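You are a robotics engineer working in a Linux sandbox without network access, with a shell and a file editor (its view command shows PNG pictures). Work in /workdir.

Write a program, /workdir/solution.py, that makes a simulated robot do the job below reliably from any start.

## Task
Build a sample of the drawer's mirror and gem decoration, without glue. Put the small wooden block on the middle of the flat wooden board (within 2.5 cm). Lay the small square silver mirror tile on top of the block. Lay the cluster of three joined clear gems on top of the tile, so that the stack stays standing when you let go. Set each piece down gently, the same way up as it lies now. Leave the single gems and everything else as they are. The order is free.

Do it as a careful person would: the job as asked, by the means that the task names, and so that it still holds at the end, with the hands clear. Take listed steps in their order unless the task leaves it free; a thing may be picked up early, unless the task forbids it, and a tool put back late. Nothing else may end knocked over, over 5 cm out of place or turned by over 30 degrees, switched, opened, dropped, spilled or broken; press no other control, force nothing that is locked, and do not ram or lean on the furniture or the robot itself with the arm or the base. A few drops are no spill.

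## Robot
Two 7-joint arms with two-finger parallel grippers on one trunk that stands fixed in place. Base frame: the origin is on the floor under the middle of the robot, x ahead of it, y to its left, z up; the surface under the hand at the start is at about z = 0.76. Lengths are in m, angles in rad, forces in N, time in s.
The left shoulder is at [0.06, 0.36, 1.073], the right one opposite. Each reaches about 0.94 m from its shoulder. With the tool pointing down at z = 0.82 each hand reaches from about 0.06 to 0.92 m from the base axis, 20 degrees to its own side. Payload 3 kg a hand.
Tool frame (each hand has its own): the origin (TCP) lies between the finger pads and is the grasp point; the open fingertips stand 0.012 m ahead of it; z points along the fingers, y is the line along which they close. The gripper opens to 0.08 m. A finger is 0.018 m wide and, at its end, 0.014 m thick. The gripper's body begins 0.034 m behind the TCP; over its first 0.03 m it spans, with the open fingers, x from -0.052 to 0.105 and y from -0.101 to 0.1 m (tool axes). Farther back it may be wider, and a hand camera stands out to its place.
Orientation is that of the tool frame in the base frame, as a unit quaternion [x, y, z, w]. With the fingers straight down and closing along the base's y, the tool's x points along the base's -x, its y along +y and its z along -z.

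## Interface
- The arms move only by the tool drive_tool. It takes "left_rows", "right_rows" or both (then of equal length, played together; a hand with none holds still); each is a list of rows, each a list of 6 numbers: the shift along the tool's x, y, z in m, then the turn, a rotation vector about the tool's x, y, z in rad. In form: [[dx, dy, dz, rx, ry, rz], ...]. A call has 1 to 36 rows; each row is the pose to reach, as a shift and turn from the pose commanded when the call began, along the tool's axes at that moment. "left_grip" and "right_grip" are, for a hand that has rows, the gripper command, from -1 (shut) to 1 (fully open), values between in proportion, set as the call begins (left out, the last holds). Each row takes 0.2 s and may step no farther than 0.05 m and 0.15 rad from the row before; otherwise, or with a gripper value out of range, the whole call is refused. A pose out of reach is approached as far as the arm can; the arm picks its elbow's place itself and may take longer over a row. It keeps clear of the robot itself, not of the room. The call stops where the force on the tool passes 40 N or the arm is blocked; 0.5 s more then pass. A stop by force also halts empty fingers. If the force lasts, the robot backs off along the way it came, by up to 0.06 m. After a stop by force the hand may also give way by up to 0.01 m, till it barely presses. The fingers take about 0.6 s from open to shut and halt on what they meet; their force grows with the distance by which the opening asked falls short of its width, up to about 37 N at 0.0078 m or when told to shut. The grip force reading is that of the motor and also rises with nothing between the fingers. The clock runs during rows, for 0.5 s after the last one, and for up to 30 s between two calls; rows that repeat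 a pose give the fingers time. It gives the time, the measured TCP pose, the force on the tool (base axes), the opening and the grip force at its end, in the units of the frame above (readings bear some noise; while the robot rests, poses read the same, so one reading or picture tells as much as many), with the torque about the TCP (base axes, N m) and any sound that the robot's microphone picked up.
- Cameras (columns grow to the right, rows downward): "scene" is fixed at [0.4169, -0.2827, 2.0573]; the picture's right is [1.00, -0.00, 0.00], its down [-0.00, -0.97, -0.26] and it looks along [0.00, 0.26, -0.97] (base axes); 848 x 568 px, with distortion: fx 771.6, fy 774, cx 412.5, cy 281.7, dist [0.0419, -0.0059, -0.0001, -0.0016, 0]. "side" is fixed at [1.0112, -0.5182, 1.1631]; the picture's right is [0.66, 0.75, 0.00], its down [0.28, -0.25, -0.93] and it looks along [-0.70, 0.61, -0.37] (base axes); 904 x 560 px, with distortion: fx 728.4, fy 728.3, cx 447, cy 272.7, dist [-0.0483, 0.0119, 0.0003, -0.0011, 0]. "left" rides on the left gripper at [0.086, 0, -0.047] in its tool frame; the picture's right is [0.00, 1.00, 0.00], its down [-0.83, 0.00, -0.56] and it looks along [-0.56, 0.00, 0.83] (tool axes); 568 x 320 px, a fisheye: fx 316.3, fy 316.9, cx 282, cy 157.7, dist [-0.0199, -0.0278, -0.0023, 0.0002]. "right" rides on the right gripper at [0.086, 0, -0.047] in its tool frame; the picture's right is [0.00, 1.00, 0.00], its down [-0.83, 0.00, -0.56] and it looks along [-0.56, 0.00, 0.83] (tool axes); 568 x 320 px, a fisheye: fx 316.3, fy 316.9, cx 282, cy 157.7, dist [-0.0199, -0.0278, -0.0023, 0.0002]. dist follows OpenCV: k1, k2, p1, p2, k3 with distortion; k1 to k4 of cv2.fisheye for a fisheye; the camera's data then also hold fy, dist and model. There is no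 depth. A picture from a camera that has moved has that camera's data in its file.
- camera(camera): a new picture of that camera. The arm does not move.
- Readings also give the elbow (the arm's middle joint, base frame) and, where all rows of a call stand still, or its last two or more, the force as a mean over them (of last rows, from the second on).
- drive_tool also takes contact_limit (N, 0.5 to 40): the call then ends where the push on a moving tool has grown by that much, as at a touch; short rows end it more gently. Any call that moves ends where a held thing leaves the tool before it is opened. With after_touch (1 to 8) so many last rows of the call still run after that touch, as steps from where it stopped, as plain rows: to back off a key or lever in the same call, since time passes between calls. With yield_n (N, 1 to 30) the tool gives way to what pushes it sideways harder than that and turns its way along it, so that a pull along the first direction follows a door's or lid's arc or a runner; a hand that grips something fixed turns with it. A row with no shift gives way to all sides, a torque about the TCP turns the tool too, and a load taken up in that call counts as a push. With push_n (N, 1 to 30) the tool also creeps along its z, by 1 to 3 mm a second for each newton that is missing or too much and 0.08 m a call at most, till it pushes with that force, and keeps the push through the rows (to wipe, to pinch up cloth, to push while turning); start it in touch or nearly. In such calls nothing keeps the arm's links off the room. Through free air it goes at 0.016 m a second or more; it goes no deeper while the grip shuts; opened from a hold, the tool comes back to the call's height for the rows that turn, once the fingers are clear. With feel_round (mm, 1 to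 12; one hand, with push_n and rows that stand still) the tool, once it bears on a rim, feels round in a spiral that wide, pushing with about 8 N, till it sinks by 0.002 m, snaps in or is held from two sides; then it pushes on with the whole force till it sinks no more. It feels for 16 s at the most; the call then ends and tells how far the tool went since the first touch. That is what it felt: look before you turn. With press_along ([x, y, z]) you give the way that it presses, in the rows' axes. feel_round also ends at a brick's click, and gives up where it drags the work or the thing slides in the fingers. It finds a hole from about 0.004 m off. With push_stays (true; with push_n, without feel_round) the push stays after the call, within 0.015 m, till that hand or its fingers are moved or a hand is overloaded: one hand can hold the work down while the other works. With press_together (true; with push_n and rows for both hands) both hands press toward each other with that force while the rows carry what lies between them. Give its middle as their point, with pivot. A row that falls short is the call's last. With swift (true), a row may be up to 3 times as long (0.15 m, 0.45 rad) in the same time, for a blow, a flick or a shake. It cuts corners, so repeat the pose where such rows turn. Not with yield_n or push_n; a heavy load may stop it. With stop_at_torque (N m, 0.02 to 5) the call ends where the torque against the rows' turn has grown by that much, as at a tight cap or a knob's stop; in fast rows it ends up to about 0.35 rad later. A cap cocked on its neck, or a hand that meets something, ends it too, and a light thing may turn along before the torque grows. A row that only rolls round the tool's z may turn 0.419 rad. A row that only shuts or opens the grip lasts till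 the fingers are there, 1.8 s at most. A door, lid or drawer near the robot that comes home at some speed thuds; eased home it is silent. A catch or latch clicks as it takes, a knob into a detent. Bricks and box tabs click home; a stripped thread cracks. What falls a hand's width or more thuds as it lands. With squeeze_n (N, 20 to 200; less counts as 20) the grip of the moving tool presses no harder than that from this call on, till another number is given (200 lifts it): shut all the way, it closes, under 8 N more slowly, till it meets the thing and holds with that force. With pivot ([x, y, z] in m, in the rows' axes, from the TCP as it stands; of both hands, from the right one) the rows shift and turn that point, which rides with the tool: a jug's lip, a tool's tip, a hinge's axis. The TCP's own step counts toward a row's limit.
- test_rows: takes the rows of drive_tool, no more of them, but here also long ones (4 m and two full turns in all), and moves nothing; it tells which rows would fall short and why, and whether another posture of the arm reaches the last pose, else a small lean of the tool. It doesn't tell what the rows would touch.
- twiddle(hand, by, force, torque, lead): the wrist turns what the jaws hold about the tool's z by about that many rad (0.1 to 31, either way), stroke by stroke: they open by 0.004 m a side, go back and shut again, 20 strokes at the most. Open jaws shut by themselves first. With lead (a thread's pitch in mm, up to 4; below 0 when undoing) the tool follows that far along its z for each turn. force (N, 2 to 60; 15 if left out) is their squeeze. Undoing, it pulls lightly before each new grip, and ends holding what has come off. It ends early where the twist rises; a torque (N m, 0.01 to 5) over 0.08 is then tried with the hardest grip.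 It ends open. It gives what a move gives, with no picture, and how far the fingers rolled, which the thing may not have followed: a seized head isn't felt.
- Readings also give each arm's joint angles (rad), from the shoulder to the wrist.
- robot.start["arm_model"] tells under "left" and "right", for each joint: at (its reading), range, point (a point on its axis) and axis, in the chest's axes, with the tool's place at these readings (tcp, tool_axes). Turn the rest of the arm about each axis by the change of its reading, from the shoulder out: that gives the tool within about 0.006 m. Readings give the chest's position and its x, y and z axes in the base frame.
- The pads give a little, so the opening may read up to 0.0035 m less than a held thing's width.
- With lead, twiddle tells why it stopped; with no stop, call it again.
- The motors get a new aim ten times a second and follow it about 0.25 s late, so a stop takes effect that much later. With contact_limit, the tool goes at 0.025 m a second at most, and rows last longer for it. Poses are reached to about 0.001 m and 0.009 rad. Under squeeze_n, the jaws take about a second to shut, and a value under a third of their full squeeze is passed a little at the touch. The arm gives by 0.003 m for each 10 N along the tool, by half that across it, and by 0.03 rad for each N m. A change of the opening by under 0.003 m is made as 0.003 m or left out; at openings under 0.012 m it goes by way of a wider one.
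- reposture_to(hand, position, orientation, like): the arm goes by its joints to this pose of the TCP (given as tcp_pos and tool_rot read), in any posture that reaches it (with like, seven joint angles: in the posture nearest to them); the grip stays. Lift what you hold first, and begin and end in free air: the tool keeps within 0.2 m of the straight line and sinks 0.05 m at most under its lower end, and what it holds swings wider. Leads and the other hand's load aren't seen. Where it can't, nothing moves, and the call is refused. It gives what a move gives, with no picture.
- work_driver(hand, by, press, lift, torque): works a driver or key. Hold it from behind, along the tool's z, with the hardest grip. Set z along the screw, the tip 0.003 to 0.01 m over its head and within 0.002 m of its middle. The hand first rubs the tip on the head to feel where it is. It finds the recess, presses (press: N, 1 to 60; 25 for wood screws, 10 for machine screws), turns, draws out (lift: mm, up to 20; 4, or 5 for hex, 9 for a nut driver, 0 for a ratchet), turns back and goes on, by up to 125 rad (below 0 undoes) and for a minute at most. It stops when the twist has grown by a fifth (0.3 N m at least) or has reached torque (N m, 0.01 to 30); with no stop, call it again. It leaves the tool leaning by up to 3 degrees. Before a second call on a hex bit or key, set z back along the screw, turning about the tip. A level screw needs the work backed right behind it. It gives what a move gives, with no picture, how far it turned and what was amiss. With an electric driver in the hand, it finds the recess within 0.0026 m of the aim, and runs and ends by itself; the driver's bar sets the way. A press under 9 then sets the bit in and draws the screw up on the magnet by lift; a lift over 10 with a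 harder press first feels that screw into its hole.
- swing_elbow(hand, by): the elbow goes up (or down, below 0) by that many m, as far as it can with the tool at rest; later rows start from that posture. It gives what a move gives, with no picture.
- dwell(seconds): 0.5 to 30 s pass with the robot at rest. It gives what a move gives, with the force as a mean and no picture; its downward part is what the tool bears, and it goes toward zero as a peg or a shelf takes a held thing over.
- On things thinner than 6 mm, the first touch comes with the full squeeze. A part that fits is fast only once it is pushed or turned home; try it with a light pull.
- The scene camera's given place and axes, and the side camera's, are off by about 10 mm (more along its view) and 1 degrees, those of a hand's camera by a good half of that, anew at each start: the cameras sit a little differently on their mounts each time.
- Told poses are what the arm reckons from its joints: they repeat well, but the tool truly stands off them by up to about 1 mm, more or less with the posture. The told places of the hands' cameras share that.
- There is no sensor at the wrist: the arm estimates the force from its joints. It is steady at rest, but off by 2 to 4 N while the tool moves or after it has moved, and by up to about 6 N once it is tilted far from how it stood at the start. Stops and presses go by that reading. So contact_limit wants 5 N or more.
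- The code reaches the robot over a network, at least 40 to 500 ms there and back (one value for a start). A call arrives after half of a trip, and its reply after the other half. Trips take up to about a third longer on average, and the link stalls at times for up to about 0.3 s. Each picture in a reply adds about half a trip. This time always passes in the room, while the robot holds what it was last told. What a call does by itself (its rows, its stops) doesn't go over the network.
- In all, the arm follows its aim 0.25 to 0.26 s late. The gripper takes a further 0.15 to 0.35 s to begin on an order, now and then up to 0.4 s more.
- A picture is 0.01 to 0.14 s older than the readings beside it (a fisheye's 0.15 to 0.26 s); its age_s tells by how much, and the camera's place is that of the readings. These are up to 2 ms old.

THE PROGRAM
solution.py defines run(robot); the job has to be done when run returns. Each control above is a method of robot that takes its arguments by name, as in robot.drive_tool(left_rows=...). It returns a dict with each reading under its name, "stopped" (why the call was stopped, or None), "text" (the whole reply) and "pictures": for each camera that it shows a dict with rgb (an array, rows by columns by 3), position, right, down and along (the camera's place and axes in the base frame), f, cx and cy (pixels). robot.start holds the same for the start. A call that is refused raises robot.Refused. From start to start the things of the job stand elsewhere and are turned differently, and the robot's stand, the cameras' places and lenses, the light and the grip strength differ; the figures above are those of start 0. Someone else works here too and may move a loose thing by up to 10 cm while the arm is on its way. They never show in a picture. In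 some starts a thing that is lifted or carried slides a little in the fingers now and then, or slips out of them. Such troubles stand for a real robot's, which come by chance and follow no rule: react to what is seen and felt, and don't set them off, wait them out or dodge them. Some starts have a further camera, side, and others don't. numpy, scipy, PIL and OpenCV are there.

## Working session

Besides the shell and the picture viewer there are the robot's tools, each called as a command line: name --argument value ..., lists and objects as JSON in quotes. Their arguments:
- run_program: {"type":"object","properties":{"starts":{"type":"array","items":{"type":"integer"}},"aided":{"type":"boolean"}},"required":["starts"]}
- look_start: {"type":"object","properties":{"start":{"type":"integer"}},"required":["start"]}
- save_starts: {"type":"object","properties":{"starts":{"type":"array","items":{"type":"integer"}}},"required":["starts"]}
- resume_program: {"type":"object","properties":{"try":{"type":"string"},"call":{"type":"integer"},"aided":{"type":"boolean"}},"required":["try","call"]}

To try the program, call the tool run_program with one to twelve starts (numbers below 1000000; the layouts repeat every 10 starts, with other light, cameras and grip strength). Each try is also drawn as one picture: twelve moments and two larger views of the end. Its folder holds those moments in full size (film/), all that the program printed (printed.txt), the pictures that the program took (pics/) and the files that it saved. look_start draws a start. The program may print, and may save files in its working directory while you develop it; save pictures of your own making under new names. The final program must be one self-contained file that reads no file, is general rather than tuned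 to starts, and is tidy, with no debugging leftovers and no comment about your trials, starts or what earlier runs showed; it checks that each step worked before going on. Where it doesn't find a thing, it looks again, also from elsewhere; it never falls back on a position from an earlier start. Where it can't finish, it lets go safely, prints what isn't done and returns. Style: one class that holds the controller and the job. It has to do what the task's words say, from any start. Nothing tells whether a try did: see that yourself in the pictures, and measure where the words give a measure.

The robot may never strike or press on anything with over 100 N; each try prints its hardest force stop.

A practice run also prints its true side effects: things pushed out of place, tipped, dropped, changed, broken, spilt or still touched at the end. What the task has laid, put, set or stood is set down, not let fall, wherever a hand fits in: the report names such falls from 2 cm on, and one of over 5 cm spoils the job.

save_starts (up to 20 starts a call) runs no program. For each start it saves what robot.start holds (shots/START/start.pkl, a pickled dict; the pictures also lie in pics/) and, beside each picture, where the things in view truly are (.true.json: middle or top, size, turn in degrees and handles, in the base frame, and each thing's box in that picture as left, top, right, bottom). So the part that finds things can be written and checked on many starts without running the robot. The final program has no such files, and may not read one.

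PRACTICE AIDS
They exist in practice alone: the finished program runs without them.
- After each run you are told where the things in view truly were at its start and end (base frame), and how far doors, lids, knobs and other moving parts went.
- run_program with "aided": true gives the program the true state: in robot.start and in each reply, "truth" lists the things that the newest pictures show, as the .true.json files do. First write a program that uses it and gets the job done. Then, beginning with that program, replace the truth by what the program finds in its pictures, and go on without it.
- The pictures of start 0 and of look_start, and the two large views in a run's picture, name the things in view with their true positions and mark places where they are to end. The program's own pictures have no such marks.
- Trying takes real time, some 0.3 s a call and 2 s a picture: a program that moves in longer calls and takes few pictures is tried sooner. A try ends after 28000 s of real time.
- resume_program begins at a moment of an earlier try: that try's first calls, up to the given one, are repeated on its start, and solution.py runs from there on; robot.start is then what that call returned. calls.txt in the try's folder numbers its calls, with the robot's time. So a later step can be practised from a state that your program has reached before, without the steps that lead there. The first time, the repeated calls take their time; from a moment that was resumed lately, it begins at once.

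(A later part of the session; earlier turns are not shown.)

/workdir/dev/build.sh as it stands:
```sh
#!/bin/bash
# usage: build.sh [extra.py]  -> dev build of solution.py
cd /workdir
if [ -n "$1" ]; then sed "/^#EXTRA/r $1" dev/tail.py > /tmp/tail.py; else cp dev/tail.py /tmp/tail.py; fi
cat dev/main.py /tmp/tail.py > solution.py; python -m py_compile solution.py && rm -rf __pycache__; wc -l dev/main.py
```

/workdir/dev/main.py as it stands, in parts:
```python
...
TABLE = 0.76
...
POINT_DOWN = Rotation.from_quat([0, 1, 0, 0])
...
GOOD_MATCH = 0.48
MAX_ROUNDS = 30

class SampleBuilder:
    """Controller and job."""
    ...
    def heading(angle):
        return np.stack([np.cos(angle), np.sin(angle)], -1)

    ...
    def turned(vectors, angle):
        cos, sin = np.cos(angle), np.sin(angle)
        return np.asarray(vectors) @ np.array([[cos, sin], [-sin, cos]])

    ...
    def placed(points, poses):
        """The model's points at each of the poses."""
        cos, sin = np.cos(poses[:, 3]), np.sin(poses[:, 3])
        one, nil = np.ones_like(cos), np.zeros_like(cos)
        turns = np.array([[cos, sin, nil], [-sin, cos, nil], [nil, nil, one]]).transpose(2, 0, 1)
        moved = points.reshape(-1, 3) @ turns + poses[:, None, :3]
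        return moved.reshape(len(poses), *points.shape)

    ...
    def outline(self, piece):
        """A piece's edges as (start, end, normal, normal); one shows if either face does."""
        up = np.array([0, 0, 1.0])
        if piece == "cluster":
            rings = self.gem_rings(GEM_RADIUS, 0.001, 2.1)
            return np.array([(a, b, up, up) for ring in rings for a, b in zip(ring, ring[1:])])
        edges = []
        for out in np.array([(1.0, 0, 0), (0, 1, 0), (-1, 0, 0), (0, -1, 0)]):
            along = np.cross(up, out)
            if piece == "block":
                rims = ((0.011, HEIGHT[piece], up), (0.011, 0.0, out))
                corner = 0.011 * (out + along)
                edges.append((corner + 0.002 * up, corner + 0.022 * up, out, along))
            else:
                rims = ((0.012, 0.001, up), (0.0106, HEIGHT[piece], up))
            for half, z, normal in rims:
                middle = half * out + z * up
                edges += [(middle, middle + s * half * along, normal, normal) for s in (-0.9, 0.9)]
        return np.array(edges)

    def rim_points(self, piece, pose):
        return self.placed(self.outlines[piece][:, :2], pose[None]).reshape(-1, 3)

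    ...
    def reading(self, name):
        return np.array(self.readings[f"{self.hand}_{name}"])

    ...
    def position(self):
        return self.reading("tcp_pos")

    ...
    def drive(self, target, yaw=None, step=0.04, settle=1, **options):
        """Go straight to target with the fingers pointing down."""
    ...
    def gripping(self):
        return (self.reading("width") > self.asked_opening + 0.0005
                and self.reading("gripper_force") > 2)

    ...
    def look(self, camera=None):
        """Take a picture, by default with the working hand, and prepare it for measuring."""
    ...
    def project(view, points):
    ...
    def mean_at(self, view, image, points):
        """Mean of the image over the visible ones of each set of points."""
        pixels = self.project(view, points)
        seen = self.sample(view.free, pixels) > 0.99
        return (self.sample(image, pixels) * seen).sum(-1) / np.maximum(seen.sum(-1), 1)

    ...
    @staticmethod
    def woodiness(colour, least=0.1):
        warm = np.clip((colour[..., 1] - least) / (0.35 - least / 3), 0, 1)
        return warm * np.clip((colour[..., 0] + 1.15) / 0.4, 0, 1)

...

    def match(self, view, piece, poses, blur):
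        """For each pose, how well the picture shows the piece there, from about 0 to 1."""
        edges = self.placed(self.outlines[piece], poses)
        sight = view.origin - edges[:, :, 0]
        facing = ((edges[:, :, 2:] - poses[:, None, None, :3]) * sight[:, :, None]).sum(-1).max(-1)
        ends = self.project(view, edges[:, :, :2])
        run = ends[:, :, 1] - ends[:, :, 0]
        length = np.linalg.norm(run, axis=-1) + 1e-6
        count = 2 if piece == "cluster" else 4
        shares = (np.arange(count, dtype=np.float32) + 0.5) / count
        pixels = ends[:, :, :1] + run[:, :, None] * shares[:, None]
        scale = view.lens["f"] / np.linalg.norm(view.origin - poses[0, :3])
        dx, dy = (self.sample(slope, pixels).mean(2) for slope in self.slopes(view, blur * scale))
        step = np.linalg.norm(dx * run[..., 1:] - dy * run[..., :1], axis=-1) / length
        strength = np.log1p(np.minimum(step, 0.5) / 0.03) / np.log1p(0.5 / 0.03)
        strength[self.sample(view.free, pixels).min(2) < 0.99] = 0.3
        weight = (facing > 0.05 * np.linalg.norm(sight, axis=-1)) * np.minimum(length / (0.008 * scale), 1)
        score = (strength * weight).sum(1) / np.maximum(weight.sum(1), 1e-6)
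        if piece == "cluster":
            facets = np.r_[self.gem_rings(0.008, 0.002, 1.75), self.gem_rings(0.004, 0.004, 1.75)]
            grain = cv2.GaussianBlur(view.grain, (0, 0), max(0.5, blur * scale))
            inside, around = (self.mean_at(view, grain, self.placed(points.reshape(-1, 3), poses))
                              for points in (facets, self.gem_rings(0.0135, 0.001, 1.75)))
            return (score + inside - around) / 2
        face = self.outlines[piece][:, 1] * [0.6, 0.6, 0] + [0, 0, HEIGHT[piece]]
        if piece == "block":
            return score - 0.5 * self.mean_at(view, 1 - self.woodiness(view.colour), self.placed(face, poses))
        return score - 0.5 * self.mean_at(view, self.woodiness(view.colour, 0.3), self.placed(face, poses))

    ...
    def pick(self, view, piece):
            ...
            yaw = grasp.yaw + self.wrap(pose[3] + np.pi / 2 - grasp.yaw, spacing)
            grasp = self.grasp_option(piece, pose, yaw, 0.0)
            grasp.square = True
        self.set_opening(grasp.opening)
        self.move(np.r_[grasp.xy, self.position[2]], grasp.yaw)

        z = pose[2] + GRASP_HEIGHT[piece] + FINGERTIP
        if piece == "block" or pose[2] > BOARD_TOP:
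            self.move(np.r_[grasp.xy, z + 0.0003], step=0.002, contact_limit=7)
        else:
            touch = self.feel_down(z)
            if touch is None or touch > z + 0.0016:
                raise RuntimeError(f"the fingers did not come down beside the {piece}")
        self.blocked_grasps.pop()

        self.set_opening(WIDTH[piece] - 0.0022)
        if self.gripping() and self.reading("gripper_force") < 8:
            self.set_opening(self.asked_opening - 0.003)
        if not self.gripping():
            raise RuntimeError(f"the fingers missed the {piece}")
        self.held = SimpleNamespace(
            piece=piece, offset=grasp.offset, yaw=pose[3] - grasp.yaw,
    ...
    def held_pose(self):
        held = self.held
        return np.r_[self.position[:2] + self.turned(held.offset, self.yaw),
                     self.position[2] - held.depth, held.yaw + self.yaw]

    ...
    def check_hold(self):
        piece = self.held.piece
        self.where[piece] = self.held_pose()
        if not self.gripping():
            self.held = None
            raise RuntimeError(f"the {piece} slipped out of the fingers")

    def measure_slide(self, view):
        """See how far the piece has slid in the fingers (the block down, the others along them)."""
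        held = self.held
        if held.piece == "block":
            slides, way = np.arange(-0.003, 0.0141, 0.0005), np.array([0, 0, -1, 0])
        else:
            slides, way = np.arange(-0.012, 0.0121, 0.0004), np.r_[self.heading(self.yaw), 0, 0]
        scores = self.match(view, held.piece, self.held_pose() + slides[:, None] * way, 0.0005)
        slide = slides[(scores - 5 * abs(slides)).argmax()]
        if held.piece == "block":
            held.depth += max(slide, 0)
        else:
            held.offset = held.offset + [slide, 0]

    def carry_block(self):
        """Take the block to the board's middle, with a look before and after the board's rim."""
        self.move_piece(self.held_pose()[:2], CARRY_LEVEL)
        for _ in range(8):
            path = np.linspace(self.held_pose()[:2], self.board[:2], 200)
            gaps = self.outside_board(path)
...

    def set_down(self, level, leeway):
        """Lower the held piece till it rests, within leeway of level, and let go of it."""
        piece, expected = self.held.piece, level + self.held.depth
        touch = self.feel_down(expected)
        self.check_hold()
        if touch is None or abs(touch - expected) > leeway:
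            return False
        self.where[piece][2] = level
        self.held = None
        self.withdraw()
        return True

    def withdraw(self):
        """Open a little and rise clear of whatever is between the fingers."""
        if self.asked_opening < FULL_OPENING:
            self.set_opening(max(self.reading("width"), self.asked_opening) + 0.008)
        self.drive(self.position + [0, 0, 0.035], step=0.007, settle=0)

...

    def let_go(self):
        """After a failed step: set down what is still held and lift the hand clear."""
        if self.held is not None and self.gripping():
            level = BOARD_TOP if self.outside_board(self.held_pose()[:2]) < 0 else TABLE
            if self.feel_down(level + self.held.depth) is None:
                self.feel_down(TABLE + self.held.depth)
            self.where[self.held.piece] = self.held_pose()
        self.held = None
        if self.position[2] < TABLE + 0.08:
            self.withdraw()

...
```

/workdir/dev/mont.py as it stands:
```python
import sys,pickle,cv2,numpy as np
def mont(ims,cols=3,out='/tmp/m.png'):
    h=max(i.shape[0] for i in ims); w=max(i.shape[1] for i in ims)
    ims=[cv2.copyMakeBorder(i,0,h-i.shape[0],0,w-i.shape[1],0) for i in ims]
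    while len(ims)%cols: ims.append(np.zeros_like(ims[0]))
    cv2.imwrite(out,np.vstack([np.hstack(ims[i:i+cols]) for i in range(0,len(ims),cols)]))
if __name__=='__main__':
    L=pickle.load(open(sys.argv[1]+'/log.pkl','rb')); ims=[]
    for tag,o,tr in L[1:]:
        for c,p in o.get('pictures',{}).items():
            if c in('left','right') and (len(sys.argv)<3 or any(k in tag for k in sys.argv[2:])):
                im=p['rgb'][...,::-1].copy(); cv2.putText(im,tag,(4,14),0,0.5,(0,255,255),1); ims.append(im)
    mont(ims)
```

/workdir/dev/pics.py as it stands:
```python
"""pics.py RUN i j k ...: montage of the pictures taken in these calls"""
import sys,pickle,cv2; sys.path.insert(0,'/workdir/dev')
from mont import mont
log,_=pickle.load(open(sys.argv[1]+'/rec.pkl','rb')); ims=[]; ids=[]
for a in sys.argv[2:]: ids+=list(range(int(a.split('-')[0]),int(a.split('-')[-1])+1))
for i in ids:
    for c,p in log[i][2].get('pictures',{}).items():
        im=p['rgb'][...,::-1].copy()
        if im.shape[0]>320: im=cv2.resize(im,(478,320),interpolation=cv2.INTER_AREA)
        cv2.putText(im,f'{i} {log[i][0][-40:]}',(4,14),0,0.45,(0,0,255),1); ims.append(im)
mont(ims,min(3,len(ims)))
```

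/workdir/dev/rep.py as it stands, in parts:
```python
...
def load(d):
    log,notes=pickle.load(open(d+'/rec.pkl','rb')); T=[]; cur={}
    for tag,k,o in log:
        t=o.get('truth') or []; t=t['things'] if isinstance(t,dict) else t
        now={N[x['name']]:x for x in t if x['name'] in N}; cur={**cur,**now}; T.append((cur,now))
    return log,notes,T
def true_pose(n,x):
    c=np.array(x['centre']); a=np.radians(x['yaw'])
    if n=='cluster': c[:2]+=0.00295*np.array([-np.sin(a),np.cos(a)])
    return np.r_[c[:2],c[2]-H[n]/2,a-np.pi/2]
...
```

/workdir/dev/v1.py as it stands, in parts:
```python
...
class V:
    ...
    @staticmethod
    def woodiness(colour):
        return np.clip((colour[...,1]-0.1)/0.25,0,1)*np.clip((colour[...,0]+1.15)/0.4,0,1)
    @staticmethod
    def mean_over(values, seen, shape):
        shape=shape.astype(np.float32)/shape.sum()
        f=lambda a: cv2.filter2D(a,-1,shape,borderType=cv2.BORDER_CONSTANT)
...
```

```bash
cd /workdir; python dev/rep.py runs/007_start2 -a -t 0 125 | cut -c1-230
```

```text
0 start |block ([0.584, 0.368, 0.772], -97.0, 0) |board ([0.673, 0.028, 0.764], 162.0, 0) |tile ([0.657, -0.335, 0.761], 90.0, 0) |cluster ([0.748, 0.151, 0.763], 76.0, 0)
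1 park/travel/move r t1.1 [0.5562, -0.2342, 1.0503] w0.0801 g0.1 F-3.0
2 park/travel/move r t4.4 [0.3, -0.5498, 1.0499] w0.0801 g0.0 F-0.5
3 survey/park/travel/move l t5.6 [0.6038, 0.2847, 1.0502] w0.0801 g0.0 F-0.5
4 survey/park/travel/move l t8.9 [0.3, 0.5489, 1.0506] w0.0801 g0.1 F0.6
6 find_board/travel/move l t14.9 [0.646, 0.0447, 0.9684] w0.0801 g0.1 F-0.3
8 find_board/calibrate/travel/move l t17.0 [0.6391, 0.0287, 0.9683] w0.0801 g0.1 F-0.7
9 find_board/calibrate/travel/move l t18.8 [0.6386, 0.0276, 0.9495] w0.0801 g0.1 F1.3
11 find_board/calibrate/travel/move l t22.5 [0.658, 0.0447, 0.9501] w0.0801 g0.1 F-0.2
12 find_board/calibrate/travel/move l t24.4 [0.6572, 0.0436, 0.9303] w0.0801 g0.1 F1.4
14 find_board/calibrate/travel/move l t29.6 [0.6586, 0.0144, 0.9295] w0.0801 g0.1 F1.2
16 find_board/calibrate/travel/move l t33.3 [0.672, 0.0258, 0.9297] w0.0801 g0.1 F-0.1
17 find_board/calibrate/travel/move l t37.1 [0.6725, 0.0254, 0.8602] w0.0801 g0.1 F1.6
18 find_board/calibrate cal left True err [0.3 0.2]
19 find/travel/move l t41.9 [0.6724, 0.0257, 0.9699] w0.0801 g0.0 F1.4
20 find/travel/move l t44.9 [0.5593, 0.3829, 0.9706] w0.0801 g0.0 F1.5
21 find f:b 0.62(0.5 0.4 0 -1°) f:b 0.23(far) f:b 0.28(far)
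22 find/confirm/travel/move l t48.0 [0.584, 0.3172, 0.9704] w0.0801 g0.0 F-0.6
23 find/confirm f:b 0.77(1.4 0.4 0 -1°)
24 find/confirm/travel/move l t50.1 [0.5846, 0.3686, 0.9707] w0.0801 g0.2 F1.8
25 find/confirm/travel/move l t54.0 [0.5841, 0.369, 0.9] w0.0801 g0.0 F1.4
26 find/confirm f:b 0.76(0.9 0.4 0 -0°)
27 pick/travel/move l t56.1 [0.5848, 0.3682, 0.9] w0.0801 g0.0 F0.2
28 pick/travel/move l t61.2 [0.5859, 0.3683, 0.801] w0.0801 g0.0 F0.7
29 pick f:b 0.81(0.9 0.0 0 -1°)
30 pick/set_opening l t65.1 [0.5858, 0.3685, 0.8011] w0.0321 g0.0 F0.4
31 pick/move l t66.4 [0.5852, 0.3679, 0.8009] w0.0321 g0.1 F-0.1
32 pick/move l t69.3 [0.5848, 0.3682, 0.7843] w0.0321 g0.1 F0.3
33 pick/set_opening l t71.3 [0.5848, 0.3683, 0.7843] w0.0216 g17.3 F0.3 |block ([0.584, 0.368, 0.773], -98.0, 0)
34 carry_block/move_piece/move l t72.4 [0.5846, 0.3683, 0.7996] w0.0216 g18.0 F-0.7 |block ([0.584, 0.368, 0.788], -98.0, 0)
35 carry_block/move_piece/move l t75.8 [0.649, 0.1212, 0.7996] w0.0216 g18.1 F1.1 |block ([0.649, 0.121, 0.788], -90.0, 0)
36 carry_block h:b 0.00(0.0 0.2 -13 0°)
37 let_go/feel_down l t80.5 [0.65, 0.1203, 0.7924] w0.0216 g17.4 F0.2 |block ([0.649, 0.121, 0.781], -90.0, 0)
38 let_go/feel_down l t81.5 [0.65, 0.1202, 0.7927] w0.0216 g17.9 F1.4 |block ([0.649, 0.12, 0.781], -90.0, 0)
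39 let_go/withdraw/set_opening l t83.0 [0.65, 0.1203, 0.7926] w0.0297 g0.1 F1.4 |block ([0.649, 0.12, 0.772], -90.0, 0)
40 let_go/withdraw l t85.1 [0.6495, 0.1208, 0.8265] w0.0297 g0.1 F0.0
41 take_stock/find_board/travel/move l t86.8 [0.649, 0.1206, 0.971] w0.0297 g0.0 F-1.2
42 take_stock/find_board/travel/move l t88.5 [0.6436, 0.028, 0.9689] w0.0297 g0.0 F0.6
43 take_stock/find_board/open_fully/set_opening l t90.1 [0.6439, 0.028, 0.9688] w0.0801 g0.1 F0.3
45 find/travel/move l t92.7 [0.6204, 0.1205, 0.9705] w0.0801 g0.0 F0.5
46 find f:b 0.90(1.3 0.7 0 -1°) f:b 0.51(far) f:b 0.43(far)
47 find/confirm/travel/move l t95.7 [0.6504, 0.1703, 0.9695] w0.0801 g0.1 F0.8
48 find/confirm f:b 0.88(0.7 0.9 0 -1°)
49 find/confirm/travel/move l t97.7 [0.65, 0.1202, 0.9707] w0.0801 g0.0 F0.6
50 find/confirm/travel/move l t101.6 [0.6499, 0.1204, 0.8995] w0.0801 g0.0 F2.0
51 find/confirm f:b 0.90(1.5 1.1 0 -1°)
52 pick/travel/move l t107.2 [0.65, 0.1212, 0.8009] w0.0801 g0.2 F1.7
53 pick f:b 0.87(1.7 0.7 0 0°)
54 pick/set_opening l t111.3 [0.6503, 0.1209, 0.8012] w0.0318 g0.1 F1.6
55 pick/move l t112.5 [0.6509, 0.1205, 0.8012] w0.0318 g0.0 F0.8
56 pick/move l t115.4 [0.6508, 0.1216, 0.7844] w0.0318 g0.0 F2.0
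57 pick/set_opening l t116.9 [0.6508, 0.1216, 0.7846] w0.0216 g17.0 F2.1 |block ([0.649, 0.122, 0.772], -90.0, 0)
58 carry_block/move_piece/move l t117.9 [0.651, 0.1215, 0.7995] w0.0216 g16.9 F-0.5 |block ([0.65, 0.122, 0.787], -90.0, 0)
59 carry_block/move_piece/move l t119.4 [0.662, 0.0732, 0.8] w0.0216 g17.3 F1.5 |block ([0.661, 0.074, 0.788], -90.0, 0)
60 carry_block h:b 0.00(2.0 0.2 -14 0°) |block ([0.66, 0.073, 0.788], -90.0, 0)
61 let_go/feel_down l t121.8 [0.6617, 0.0731, 0.8021] w0.0216 g17.4 F1.9 |block ([0.66, 0.073, 0.79], -90.0, 0)
62 let_go/feel_down l t126.5 [0.6617, 0.0731, 0.7935] w0.0216 g17.3 F1.1 |block ([0.66, 0.073, 0.781], -90.0, 0)
63 let_go/withdraw/set_opening l t128.0 [0.6617, 0.073, 0.7935] w0.0297 g0.0 F1.1
64 let_go/withdraw l t130.0 [0.6619, 0.0729, 0.8282] w0.0297 g0.0 F-0.2
65 take_stock/find_board/travel/move l t131.7 [0.6608, 0.0728, 0.9704] w0.0297 g0.1 F0.9
66 take_stock/find_board/travel/move l t133.2 [0.6433, 0.0278, 0.9691] w0.0297 g0.0 F0.4
67 take_stock/find_board/open_fully/set_opening l t135.0 [0.6434, 0.0281, 0.9692] w0.0801 g0.1 F0.5
69 find/travel/move l t137.4 [0.6319, 0.0726, 0.9701] w0.0801 g0.1 F2.3
70 find f:b 0.77(0.6 0.5 0 -1°) f:b 0.45(far) f:b 0.42(far)
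71 find/confirm/travel/move l t140.4 [0.6608, 0.1236, 0.9708] w0.0801 g0.1 F1.3
72 find/confirm f:b 0.78(0.4 1.3 0 -1°)
73 find/confirm/travel/move l t142.5 [0.6604, 0.0735, 0.9703] w0.0801 g0.0 F1.2
74 find/confirm/travel/move l t146.0 [0.6611, 0.0738, 0.9087] w0.0801 g0.0 F0.3
75 find/confirm f:b 0.74(1.0 0.5 0 0°)
76 pick/travel/move l t151.6 [0.6607, 0.0728, 0.8106] w0.0801 g0.0 F1.5
77 pick f:b 0.78(1.6 0.5 0 0°)
78 pick/set_opening l t155.9 [0.6607, 0.0728, 0.8108] w0.0321 g0.0 F1.2
79 pick/move l t157.2 [0.6618, 0.0735, 0.8097] w0.0321 g0.0 F2.4
80 pick/move l t160.0 [0.6615, 0.0736, 0.7938] w0.0321 g0.0 F2.1
81 pick/set_opening l t161.9 [0.6614, 0.0735, 0.794] w0.0216 g18.1 F2.1 |block ([0.66, 0.074, 0.782], -89.0, 0)
82 carry_block/move_piece/move l t163.0 [0.6609, 0.074, 0.7995] w0.0216 g17.0 F1.6 |block ([0.66, 0.074, 0.787], -89.0, 0)
83 carry_block/move_piece/move l t164.4 [0.6738, 0.0283, 0.8005] w0.0216 g17.1 F0.3 |block ([0.673, 0.029, 0.788], -90.0, 1)
84 carry_block h:b 0.00(1.8 0.3 -9 0°) |block ([0.672, 0.028, 0.788], -90.0, 1)
85 set_down/feel_down l t167.3 [0.6736, 0.0283, 0.7973] w0.0216 g17.4 F1.6 |block ([0.672, 0.029, 0.785], -89.0, 0)
86 set_aside/move_piece/move l t168.3 [0.6736, 0.0286, 0.8089] w0.0216 g17.7 F1.0 |block ([0.672, 0.029, 0.796], -90.0, 0)
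87 set_aside/move_piece/move l t170.0 [0.7349, 0.0069, 0.8089] w0.0216 g18.4 F0.7 |block ([0.733, 0.007, 0.796], -89.0, 1)
88 set_aside/set_down/feel_down l t171.3 [0.7344, 0.0069, 0.805] w0.0216 g16.8 F0.6 |block ([0.733, 0.007, 0.792], -90.0, 1)
89 set_aside/set_down/feel_down l t175.5 [0.7351, 0.0069, 0.7974] w0.0216 g17.2 F0.6 |block ([0.734, 0.007, 0.785], -90.0, 0)
90 let_go/feel_down l t176.6 [0.7354, 0.0069, 0.7966] w0.0216 g17.9 F0.2 |block ([0.734, 0.007, 0.784], -90.0, 1)
91 let_go/feel_down l t179.7 [0.7353, 0.0066, 0.794] w0.0216 g17.8 F2.3 STOP the force on the tool changed by |block ([0.734, 0.007, 0.781], -90.0, 1)
92 let_go/withdraw/set_opening l t181.1 [0.7354, 0.0065, 0.794] w0.0297 g0.1 F0.6 |block ([0.734, 0.007, 0.781], -90.0, 0)
93 let_go/withdraw l t183.2 [0.7351, 0.007, 0.8291] w0.0297 g0.1 F-0.6
94 take_stock/find_board/travel/move l t185.0 [0.7343, 0.0063, 0.9699] w0.0297 g0.1 F0.6
95 take_stock/find_board/travel/move l t186.6 [0.6429, 0.0285, 0.9698] w0.0297 g0.2 F0.3
96 take_stock/find_board/open_fully/set_opening l t188.1 [0.6431, 0.0285, 0.9697] w0.0801 g0.1 F0.6
98 find/travel/move l t190.4 [0.7053, 0.0064, 0.9692] w0.0801 g0.1 F1.2
99 find f:b 0.74(0.4 0.1 0 0°) f:b 0.41(far) f:b 0.47(far)
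100 find/confirm/travel/move l t193.4 [0.7345, 0.057, 0.97] w0.0801 g0.1 F1.2
101 find/confirm f:b 0.77(-0.1 0.7 0 -1°)
102 find/confirm/travel/move l t195.5 [0.7343, 0.0073, 0.9698] w0.0801 g0.0 F1.9
103 find/confirm/travel/move l t199.0 [0.7345, 0.0068, 0.9094] w0.0801 g0.1 F1.7
104 find/confirm f:b 0.85(1.0 -0.1 0 -1°)
105 pick/travel/move l t204.7 [0.7347, 0.0071, 0.8098] w0.0801 g0.1 F2.1
106 pick f:b 0.82(1.2 0.1 0 0°)
107 pick/set_opening l t209.0 [0.7347, 0.0069, 0.8099] w0.0321 g0.0 F2.2
108 pick/move l t210.2 [0.7346, 0.0069, 0.8099] w0.0321 g0.0 F2.8
109 pick/move l t213.1 [0.7356, 0.0067, 0.7937] w0.0321 g0.2 F-0.6
110 pick/set_opening l t214.8 [0.7355, 0.0067, 0.7937] w0.0216 g17.6 F-0.5 |block ([0.734, 0.007, 0.782], -90.0, 0)
111 carry_block/move_piece/move l t215.9 [0.7352, 0.007, 0.7992] w0.0216 g18.1 F-0.4 |block ([0.733, 0.007, 0.787], -90.0, 0)
112 carry_block/move_piece/move l t217.5 [0.6739, 0.0281, 0.8006] w0.0216 g17.8 F-1.3 |block ([0.672, 0.028, 0.788], -90.0, 1)
113 carry_block h:b 0.00(2.9 -0.9 -13 0°) |block ([0.671, 0.029, 0.788], -90.0, 0)
114 set_down/feel_down l t219.5 [0.6731, 0.0282, 0.8015] w0.0216 g17.6 F0.5 |block ([0.671, 0.029, 0.789], -91.0, 0)
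115 set_aside/move_piece/move l t220.6 [0.6733, 0.0285, 0.8136] w0.0216 g17.6 F1.2 |block ([0.671, 0.029, 0.801], -90.0, 0)
116 set_aside/move_piece/move l t222.3 [0.7345, 0.0075, 0.8151] w0.0216 g17.7 F-0.2 |block ([0.733, 0.008, 0.803], -90.0, 0)
117 set_aside/set_down/feel_down l t223.6 [0.7346, 0.0072, 0.81] w0.0216 g17.2 F0.5 |block ([0.733, 0.008, 0.798], -90.0, 0)
118 set_aside/set_down/feel_down l t227.8 [0.7342, 0.007, 0.802] w0.0216 g18.0 F0.7 |block ([0.732, 0.007, 0.79], -90.0, 0)
119 let_go/feel_down l t228.9 [0.7346, 0.0069, 0.8018] w0.0216 g17.4 F0.5 |block ([0.733, 0.007, 0.79], -91.0, 0)
120 let_go/feel_down l t233.3 [0.7344, 0.0071, 0.7935] w0.0216 g17.4 F1.1 |block ([0.733, 0.007, 0.781], -90.0, 0)
121 let_go/withdraw/set_opening l t234.8 [0.7343, 0.0069, 0.7921] w0.0297 g0.0 F0.1
122 let_go/withdraw l t236.9 [0.7342, 0.0074, 0.8282] w0.0297 g0.1 F0.5
123 take_stock/find_board/travel/move l t238.5 [0.7353, 0.0078, 0.9699] w0.0297 g0.0 F0.5
124 take_stock/find_board/travel/move l t240.2 [0.6431, 0.0291, 0.9698] w0.0297 g0.1 F1.5
125 take_stock/find_board/open_fully/set_opening l t241.8 [0.6432, 0.029, 0.9698] w0.0801 g0.1 F1.3
```

```bash
cd /workdir; python dev/pics.py runs/007_start2 21 29 36 60 84 113; head -c 1500 runs/007_start2/printed.txt | head -5; ls runs/007_start2; du -sh runs/007_start2; df -h /workdir | tail -1
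```

```text
Trying again: the block slid down in the fingers.
Trying again: the block slid down in the fingers.
Trying again: the end of the board was not felt.
Trying again: the end of the board was not felt.
Trying again: the end of the board was not felt.
calls.txt
film
film.png
pics
printed.txt
rec.pkl
solution.py
150M	runs/007_start2
/dev/vda        252G  2.3G   79G   3% /
```

View /tmp/m.png

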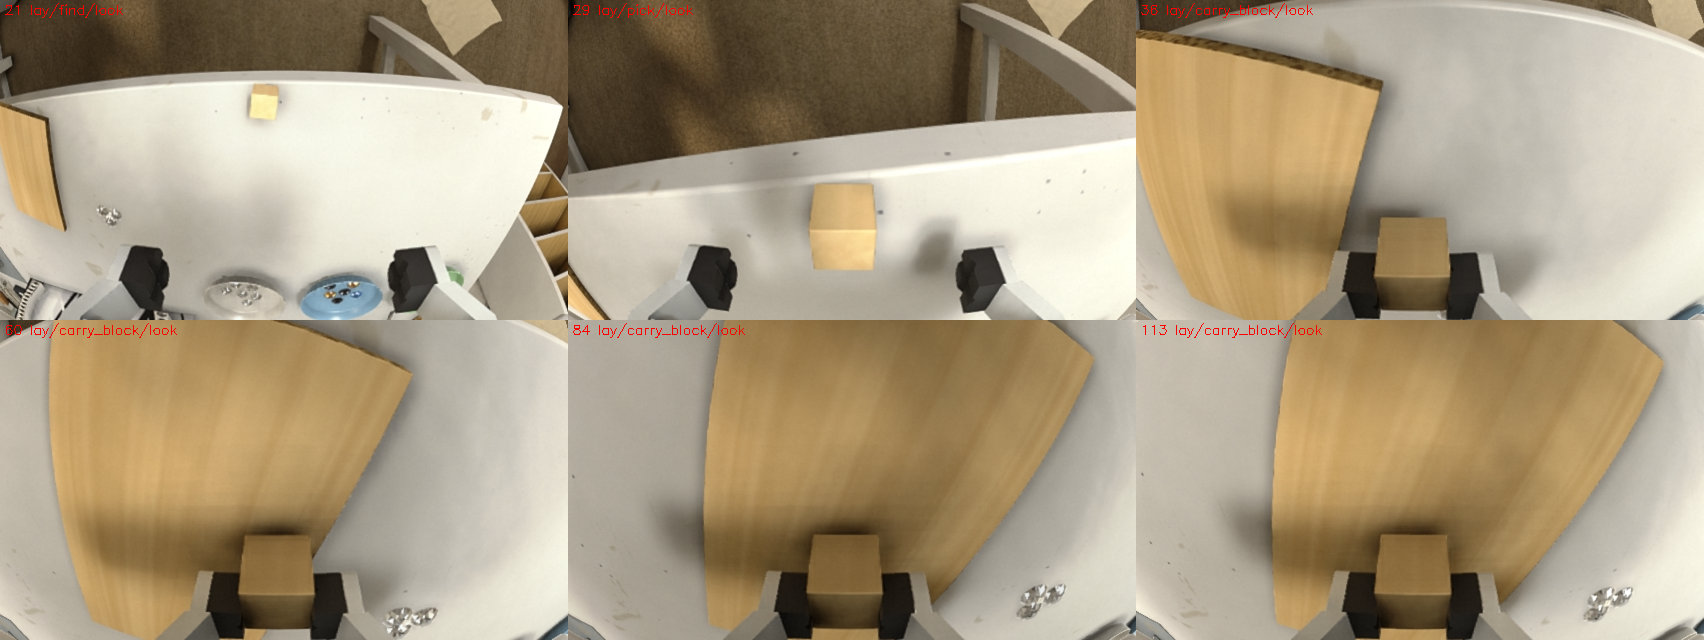

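```bash
cd /workdir; cat > dev/off.py <<'E'
"""offline views of recorded runs"""
import sys,glob,pickle,numpy as np,cv2
sys.path.insert(0,'/workdir/dev')
import main as M
from rep import load,true_pose,err
from mont import mont
np.set_printoptions(precision=2,suppress=True,linewidth=200)
class Fake:
    def camera(s,camera): return s.reply
def views(d,want=lambda tag:True):
    log,notes,T=load(d); r=Fake(); r.start=log[0][2]; b=M.SampleBuilder(r)
    mounts={n[2]:n[4] for n in notes if n[1]=='cal' and n[3]}
    b.mounts=mounts
    for i,(tag,k,o) in enumerate(log):
        if 'time_s' in o: b.readings=o
        if 'camera' in k:
            c=k['camera']
            if c!='scene':
                b.hand=c; b.yaw=(M.Rotation.from_quat(b.reading('tool_rot'))*M.POINT_DOWN.inv()).as_rotvec()[2]
            if want(tag) or 'find_board' in tag:
                r.reply=o; v=b.look(c); t=T[i][0]
                if 'board' in t: b.board=np.r_[t['board']['centre'][:2],np.radians(t['board']['yaw'])]
                if want(tag): yield i,tag,b,v,t,T[i][1]
def draw(b,v,piece,pose,im=None,col=(0,255,0),s=1):
    if im is None: im=cv2.resize(v.lens['rgb'][...,::-1],None,fx=s,fy=s,interpolation=cv2.INTER_CUBIC)
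    for a,c in b.project(v,b.rim_points(piece,pose)).reshape(-1,2,2):
        cv2.line(im,tuple(np.round((a+.5)*s-.5).astype(int).tolist()),tuple(np.round((c+.5)*s-.5).astype(int).tolist()),col,1)
    return im
E
cat > /tmp/a.py <<'E'
import sys; sys.path.insert(0,'/workdir/dev')
from off import *
for i,tag,b,v,t,now in views('/workdir/runs/007_start2',lambda t:'carry' in t):
    if i>120: break
    q=true_pose('block',t['block']); sl=np.arange(-3,15)*0.001
    P=q+sl[:,None]*[0,0,-1,0]
    print(i,b.match(v,'block',P,0.0005))
    face=b.outlines['block'][:,1]*[.6,.6,0]+[0,0,.024]
    print('  light,warm',b.mean_at(v,v.colour[...,0].copy(),b.placed(face,P[3:4])),b.mean_at(v,v.colour[...,1].copy(),b.placed(face,P[3:4])))
E
python /tmp/a.py
```

```text
36 [-0.13 -0.02  0.2   0.24  0.19  0.13  0.19  0.19  0.19  0.2   0.35  0.38  0.37  0.37  0.37  0.37  0.44  0.41]
  light,warm [-1.01] [0.51]
60 [-0.01  0.12  0.23  0.23  0.16  0.22  0.21  0.2   0.27  0.29  0.32  0.34  0.32  0.33  0.33  0.34  0.4   0.36]
  light,warm [-1.01] [0.54]
84 [0.03 0.07 0.23 0.21 0.22 0.19 0.19 0.19 0.24 0.28 0.32 0.36 0.33 0.33 0.32 0.33 0.38 0.41]
  light,warm [-1.05] [0.53]
113 [0.02 0.13 0.1  0.15 0.18 0.2  0.19 0.28 0.32 0.34 0.36 0.34 0.32 0.35 0.35 0.37 0.36 0.36]
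  light,warm [-0.99] [0.54]
```

```bash
cd /workdir; cat > dev/ed.py <<'E'
def edit(pairs,path='/workdir/dev/main.py'):
    s=open(path).read()
    for a,b in pairs:
        assert s.count(a)==1,(s.count(a),a)
        s=s.replace(a,b)
    open(path,'w').write(s)
def method(name,new,path='/workdir/dev/main.py'):
    """replace a whole method (decorators stay)"""
    import re
    s=open(path).read()
    m=re.search(r'^    def %s\(.*?(?=^\n    (?:def|@|# ---)|^\n\ndef )'%name,s,re.S|re.M); assert m,name
    open(path,'w').write(s[:m.start()]+new.strip('\n')+'\n'+s[m.end():])
E
python - <<'E'
import sys; sys.path.insert(0,'/workdir/dev')
from ed import *
method('feel_down','''
    def feel_down(self, expected, leeway):
        """Sink till the tool bears on something within leeway of the expected height.

        Gives the height of the touch, or None. A touch at an odd height has to repeat.
        """
        xy, touch = self.position[:2], None
        upper, lower = expected + leeway + 0.001, expected - leeway - 0.003
        for _ in range(8):
            z = self.position[2]
            far = z > upper + 0.003
            goal = upper if far else max(lower, z - 0.017)
            if self.drive(np.r_[xy, goal], step=0.003 if far else 0.0005, settle=0, contact_limit=5):
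                z = self.position[2]
                if abs(z - expected) < 0.0012 or (touch is not None and touch - z < 0.0006):
                    return z if abs(z - expected) < leeway else None
                touch = z
            elif goal == lower:
                break
        return None
''')
method('woodiness','''
    def woodiness(colour):
        warm = np.clip((colour[..., 1] - 0.1) / 0.25, 0, 1)
        return warm * np.clip((colour[..., 0] + 1.15) / 0.4, 0, 1)
''')
method('set_down','''
    def set_down(self, level, leeway):
        """Lower the held piece and let go of it if it comes to rest within leeway of level."""
        touch = self.feel_down(level + self.held.depth, leeway)
        self.check_hold()
        if touch is None:
            return False
        self.held = None
        self.withdraw()
        return True
''')
method('let_go','''
    def let_go(self):
        """After a failed step: set down what is still held and lift the hand clear."""
        if self.held is not None and self.gripping():
            self.feel_down(TABLE + self.held.depth, 0.016)
            self.where[self.held.piece] = self.held_pose()
        self.held = None
        if self.position[2] < TABLE + 0.08:
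            self.withdraw()
''')
method('measure_slide','''
    def measure_slide(self, view):
        """See how far the piece has slid in the fingers: the block down, the others along them."""
        held, pose = self.held, self.held_pose()
        model = self.outlines[held.piece]
        if held.piece != "cluster":
            run = self.turned(model[:, 1, :2] - model[:, 0, :2], held.yaw)
            model = model[abs(run[:, 1]) > 0.005]
        if held.piece == "block":
            slides, way = np.arange(-0.003, 0.0121, 0.0004), np.array([0, 0, -1, 0])
        else:
            slides, way = np.arange(-0.012, 0.0121, 0.0004), np.r_[self.heading(self.yaw), 0, 0]
        scores = self.match(view, held.piece, pose + slides[:, None] * way, 0.0005, model)
        slide = slides[(scores - 5 * abs(slides)).argmax()]
        if held.piece == "block":
            held.depth += max(slide, 0)
        else:
            held.offset = held.offset + [slide, 0]
''')
edit([
("def match(self, view, piece, poses, blur):","def match(self, view, piece, poses, blur, model=None):"),
("edges = self.placed(self.outlines[piece], poses)","edges = self.placed(self.outlines[piece] if model is None else model, poses)"),
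('''        if piece == "block":
            return score - 0.5 * self.mean_at(view, 1 - self.woodiness(view.colour), self.placed(face, poses))
        return score - 0.5 * self.mean_at(view, self.woodiness(view.colour, 0.3), self.placed(face, poses))
''','''        warmth = self.mean_at(view, view.colour[..., 1].copy(), self.placed(face, poses))
        wrong = 0.3 - warmth if piece == "block" else warmth - 0.3
        return score - np.clip(2.5 * wrong, 0, 0.5)
'''),
('''            touch = self.feel_down(z)
            if touch is None or touch > z + 0.0016:
                raise RuntimeError(f"the fingers did not come down beside the {piece}")
''','''            if self.feel_down(z, 0.002) is None:
                raise RuntimeError(f"the fingers did not come down beside the {piece}")
'''),
('''z + 0.0003], step=0.002, contact_limit=7)
        else:
            if self.feel_down(z, 0.002) is None:
                raise RuntimeError(f"the fingers did not come down beside the {piece}")
''','''z + 0.0003], step=0.002, contact_limit=7)
        elif self.feel_down(z, 0.002) is None:
            raise RuntimeError(f"the fingers did not come down beside the {piece}")
'''),
("MAX_ROUNDS = 30","MAX_ROUNDS = 14"),
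])
E
cat > /tmp/a.py <<'E'
import sys; sys.path.insert(0,'/workdir/dev')
from off import *
from types import SimpleNamespace as S
out=[]
for i,tag,b,v,t,now in views('/workdir/runs/007_start2',lambda t:'carry' in t):
    q=true_pose('block',t['block'])
    b.held=S(piece='block',offset=np.zeros(2),yaw=0,depth=0.020); b.measure_slide(v); out.append((b.held_pose()[2]-q[2])*1000)
print(np.array(out))
E
python /tmp/a.py; dev/build.sh
```

```text
[ 0.6 -0.2 -0.5 -0.4  0.1  1.2  0.4  0.1  0.5  0.9 -0.2 -0.2  0.6  0.2 -0.5  1.2 -0.6  0.4  0.7  0.  -0.   0.8  0.7  0.9  0.4  1.5  0.1  0.9 -0.4 -0.3]
951 dev/main.py
```

run_program --starts '[2,4]' --aided true

```text
start 2: the program ran to its end; ended at 251 s after 122 calls; force stops 0; side effects: none; picture: runs/008_start2/film.png
truly, at the start (base frame, m): wooden block middle [0.584, 0.368, 0.772], turned -97.0 degrees; trial board middle [0.673, 0.028, 0.764], turned 162.0 degrees; mirror tile middle [0.657, -0.335, 0.761], turned 90.0 degrees; gem cluster middle [0.748, 0.151, 0.763], turned 76.0 degrees; clear gem middle [0.878, 0.313, 0.767], turned -137.0 degrees; clear gem middle [0.886, 0.338, 0.767], turned 154.0 degrees; clear gem middle [0.899, 0.297, 0.767], turned -8.0 degrees; white dish middle [0.905, 0.325, 0.773], turned -90.0 degrees; clear gem middle [0.907, 0.321, 0.767], turned -133.0 degrees; clear gem middle [0.914, 0.343, 0.767], turned -67.0 degrees; black gem middle [0.882, 0.455, 0.767], turned 67.0 degrees; clear gem middle [0.935, 0.327, 0.767], turned -128.0 degrees; orange gem middle [0.88, 0.492, 0.767], turned 91.0 degrees; orange gem middle [0.909, 0.459, 0.767], turned -83.0 degrees; blue dish middle [0.905, 0.475, 0.773], turned -90.0 degrees; black gem middle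 [0.902, 0.481, 0.767], turned -136.0 degrees
truly, at the end (base frame, m): wooden block middle [0.672, 0.028, 0.781], turned -90.0 degrees; trial board middle [0.673, 0.028, 0.764], turned 162.0 degrees; mirror tile middle [0.67, 0.027, 0.794], turned 89.0 degrees; gem cluster middle [0.675, 0.025, 0.798], turned 60.0 degrees
truly, parts that move: glue gun switch slides from 0 (shut) to 10 (open) mm: 0 at the start, 0 to 0 on the way, 0 at the end; glue gun trigger slides from 0 (shut) to 14 (open) mm: -0 at the start, -0 to -0 on the way, -0 at the end
Done: block, tile and cluster stand stacked on the middle of the board.
calls 123 pics 34 cpu 15

start 4: the program ran to its end; ended at 565 s after 266 calls; force stops 0; side effects: none; picture: runs/008_start4/film.png
truly, at the start (base frame, m): wooden block middle [0.661, 0.171, 0.772], turned -172.0 degrees; trial board middle [0.616, -0.062, 0.764], turned -51.0 degrees; mirror tile middle [0.701, -0.425, 0.761], turned -85.0 degrees; gem cluster middle [0.684, 0.273, 0.763], turned 104.0 degrees; glue gun switch middle [0.855, -0.452, 0.887], slid to 0.0 (shut 0.0, open 0.01); glue stick middle [0.855, -0.502, 0.893], turned -90.0 degrees; hot glue gun middle [0.855, -0.478, 0.832], turned 90.0 degrees; glue gun trigger middle [0.855, -0.48, 0.808], slid to -0.0 (shut 0.0, open 0.014); clear gem middle [0.778, 0.263, 0.767], turned -137.0 degrees; clear gem middle [0.799, 0.247, 0.767], turned -8.0 degrees; clear gem middle [0.786, 0.288, 0.767], turned 154.0 degrees; silicone mat middle [0.855, -0.45, 0.761], turned -90.0 degrees; white dish middle [0.805, 0.275, 0.773], turned -90.0 degrees; clear gem middle [0.807, 0.271, 0.767], turned -133.0 degrees; clear gem middle [0.814, 0.293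, 0.767], turned -67.0 degrees; clear gem middle [0.835, 0.277, 0.767], turned -128.0 degrees
truly, at the end (base frame, m): wooden block middle [0.615, -0.064, 0.781], turned 180.0 degrees; trial board middle [0.616, -0.062, 0.764], turned -51.0 degrees; mirror tile middle [0.615, -0.064, 0.794], turned -90.0 degrees; gem cluster middle [0.618, -0.062, 0.798], turned 121.0 degrees
truly, parts that move: glue gun switch slides from 0 (shut) to 10 (open) mm: 0 at the start, 0 to 0 on the way, 0 at the end; glue gun trigger slides from 0 (shut) to 14 (open) mm: -0 at the start, -0 to -0 on the way, -0 at the end
Looking for the tile: the right hand does not reach [ 0.86 -0.62  0.97].
Trying again: the right hand does not reach [ 0.83 -0.59  1.05].
Looking for the tile: the right hand does not reach [ 0.85 -0.62  0.97].
Trying again: the right hand does not reach [ 0.83 -0.59  1.05].
Looking for the tile: the right hand does not reach [ 0.85 -0.61  0.97].
Trying again: the right hand does not reach [ 0.83 -0.59  1.05].
Looking for the tile: the right hand does not reach [ 0.85 -0.62  0.97].
Trying again: the right hand does not reach [ 0.83 -0.59  1.05].
Looking for the tile: the right hand does not reach [ 0.86 -0.62  0.97].
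Trying again: the right hand does not reach [ 0.83 -0.59  1.05].
Looking for the tile: the right hand does not reach [ 0.85 -0.61  0.97].
Trying again: the right hand does not reach [ 0.83 -0.59  1.05].
Looking for the tile: the right hand does not reach [ 0.85 -0.61  0.97].
Trying again: the right hand does not reach [ 0.83 -0.59  1.05].
Looking for the tile: the right hand does not reach [ 0.85 -0.62  0.97].
Trying again: the right hand does not reach [ 0.83 -0.59  1.05].
Done: block, tile and cluster stand stacked on the middle of the board.
calls 267 pics 75 cpu 52
```

```bash
cd /workdir; python dev/rep.py runs/008_start2 | cut -c1-200;  python dev/rep.py runs/008_start4 36 62 -a| cut -c1-200; python dev/rep.py runs/008_start4 185 270| cut -c1-200
```

```text
18 find_board/calibrate cal left True err [0.2 0.1]
21 find f:b 0.80(0.5 0.3 0 -0°) f:b 0.35(far) f:b 0.55(far)
23 find/confirm f:b 0.85(0.5 0.5 0 -0°)
26 find/confirm f:b 0.84(0.5 0.1 0 -0°)
29 pick f:b 0.83(0.9 -0.1 0 -0°)
36 carry_block h:b 0.00(1.7 -0.3 -1 0°)
38 carry_block h:b 0.00(1.9 -0.2 -0 0°)
40 carry_block h:b 0.00(1.0 -0.8 -0 0°)
41 set_down/feel_down l t86.6 [0.6731, 0.0274, 0.7933] w0.0216 g16.8 F1.8 STOP the force on the tool changed by
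44 see_on_stack/confirm f:b 0.68(0.5 0.0 0 2°)
47 see_on_stack/confirm f:b 0.80(0.0 -0.4 0 0°)
62 find/find_board/calibrate cal right True err [-1.4  0.1]
65 find f:t 0.89(0.4 0.3 0 1°) f:t 0.26(far) f:t 0.24(far)
67 find/confirm f:t 0.90(-0.5 -0.1 0 0°)
70 find/confirm f:t 0.85(-0.4 -0.1 0 1°)
72 pick f:t 0.47(-0.5 0.3 0 1°)
76 pick/feel_down r t161.6 [0.6566, -0.3351, 0.772] w0.0336 g0.0 F0.2 STOP the force on the tool changed by
80 carry_to_stack h:t 0.00(-0.3 0.9 -1 1°) f:b 0.69(-2.3 -0.2 0 1°)
83 set_down/feel_down r t177.0 [0.6692, 0.0281, 0.8049] w0.0237 g17.0 F1.4 STOP the force on the tool changed by
88 see_on_stack/confirm f:t 0.77(-0.2 0.2 0 0°)
90 see_on_stack/confirm f:t 0.92(-0.4 0.2 0 2°)
94 find f:c 0.75(-0.5 0.4 0 -0°) f:c 0.39(far) f:c 0.49(far)
96 find/confirm f:c 0.75(-0.1 0.4 0 -2°)
99 find/confirm f:c 0.72(-0.1 0.2 0 1°)
102 pick f:c 0.70(0.6 -0.0 0 -1°)
106 pick/feel_down l t223.3 [0.7447, 0.1543, 0.773] w0.0474 g0.1 F1.2 STOP the force on the tool changed by
110 carry_to_stack h:c 0.00(-0.7 -0.2 0 0°) f:t 0.86(1.6 -0.9 0 -1°)
113 set_down/feel_down l t235.3 [0.672, 0.0293, 0.8079] w0.036 g17.3 F-0.1 STOP the force on the tool changed by
118 see_on_stack/confirm f:c 0.70(0.7 0.5 0 -2°)
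120 see_on_stack/confirm f:c 0.67(0.1 0.5 0 -1°)
36 carry_block h:b 0.00(0.2 -0.8 -1 -0°)
37 carry_block/move_piece/move l t78.7 [0.6249, -0.0117, 0.7997] w0.0216 g17.6 F0.8
38 carry_block h:b 0.00(0.9 -0.7 -1 -0°)
39 carry_block/move_piece/move l t80.9 [0.6148, -0.0608, 0.8005] w0.0216 g17.1 F0.3
40 carry_block h:b 0.00(0.8 0.2 -1 0°)
41 set_down/feel_down l t86.5 [0.6147, -0.0614, 0.7927] w0.0216 g17.9 F2.7 STOP the force on the tool changed by
42 set_down/withdraw/set_opening l t88.0 [0.6147, -0.0614, 0.7927] w0.0297 g0.2 F2.3
43 set_down/withdraw l t90.2 [0.6143, -0.0617, 0.8278] w0.0297 g0.1 F0.1
44 see_on_stack/confirm f:b 0.71(0.2 0.5 0 2°)
45 see_on_stack/confirm/travel/move l t92.2 [0.6145, -0.0618, 0.8987] w0.0297 g0.0 F-0.6
46 see_on_stack/confirm/open_fully/set_opening l t93.9 [0.6147, -0.0616, 0.899] w0.0801 g0.0 F-0.8
47 see_on_stack/confirm f:b 0.79(0.0 0.4 0 2°)
48 find/choose_hand/park/travel/move l t99.0 [0.615, -0.0611, 1.0493] w0.0801 g0.0 F-0.5
49 find/choose_hand/park/travel/move l t103.8 [0.2993, 0.5494, 1.0498] w0.0801 g0.0 F0.2
50 find/find_board/travel/move r t108.0 [0.5854, -0.0621, 0.9695] w0.0801 g0.0 F-1.3
52 find/find_board/calibrate/travel/move r t110.4 [0.5797, -0.0627, 0.9702] w0.0801 g0.1 F-0.6
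53 find/find_board/calibrate/travel/move r t112.3 [0.5795, -0.0623, 0.9495] w0.0801 g0.0 F2.2
55 find/find_board/calibrate/travel/move r t116.2 [0.599, -0.0461, 0.9495] w0.0801 g0.0 F-0.2
56 find/find_board/calibrate/travel/move r t118.2 [0.5989, -0.0462, 0.9298] w0.0801 g0.1 F0.6
58 find/find_board/calibrate/travel/move r t123.7 [0.6014, -0.0742, 0.9299] w0.0801 g0.1 F0.1
60 find/find_board/calibrate/travel/move r t127.7 [0.613, -0.0674, 0.9297] w0.0801 g0.0 F0.5
61 find/find_board/calibrate/travel/move r t131.5 [0.6128, -0.0687, 0.861] w0.0801 g0.1 F1.6
62 find/find_board/calibrate cal right True err [ 0.2 -1.4]
188 take_stock/see_on_stack/confirm f:b 0.73(1.8 -1.1 0 2°)
190 take_stock/see_on_stack/confirm f:b 0.68(0.5 -1.5 0 1°)
193 find f:t 0.64(1.4 -1.8 0 1°) f:t 0.42(far) f:t 0.81(far)
202 take_stock/see_on_stack/confirm f:b 0.71(1.2 -1.4 0 0°)
204 take_stock/see_on_stack/confirm f:b 0.69(1.9 -1.4 0 1°)
207 find f:t 0.65(1.5 -1.8 0 1°) f:t 0.39(far) f:t 0.42(far)
209 find/confirm f:t 0.76(0.8 -2.0 0 0°)
212 find/confirm f:t 0.73(1.5 -1.8 0 -0°)
215 pick f:t 0.56(1.1 -1.3 0 1°)
219 pick/feel_down r t470.6 [0.7019, -0.4259, 0.7722] w0.0357 g0.1 F0.0 STOP the force on the tool changed by
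223 carry_to_stack h:t 0.00(1.6 -0.3 0 0°) f:b 0.62(1.0 -0.4 0 1°)
226 set_down/feel_down r t485.5 [0.6164, -0.0631, 0.8057] w0.0234 g20.8 F2.6 STOP the force on the tool changed by
231 see_on_stack/confirm f:t 0.75(1.6 -1.0 0 -1°)
233 see_on_stack/confirm f:t 0.87(0.6 -1.1 0 -2°)
237 find f:c 0.79(-1.1 0.4 0 1°) f:c 0.69(far) f:c 0.53(far)
239 find/confirm f:c 0.78(-0.9 0.2 0 0°)
242 find/confirm f:c 0.73(-0.3 0.2 0 0°)
245 pick f:c 0.66(-0.5 0.4 0 1°)
249 pick/feel_down l t532.6 [0.6795, 0.2697, 0.7723] w0.0474 g0.0 F2.1 STOP the force on the tool changed by
253 carry_to_stack h:c 0.00(0.2 -0.7 -0 -1°) f:t 0.86(0.8 -0.4 0 0°)
256 set_down/feel_down l t547.9 [0.6134, -0.0667, 0.8066] w0.0363 g16.5 F1.2 STOP the force on the tool changed by
262 see_on_stack/confirm f:c 0.69(-0.5 0.5 0 -3°)
264 see_on_stack/confirm f:c 0.72(-0.7 0.3 0 1°)
```

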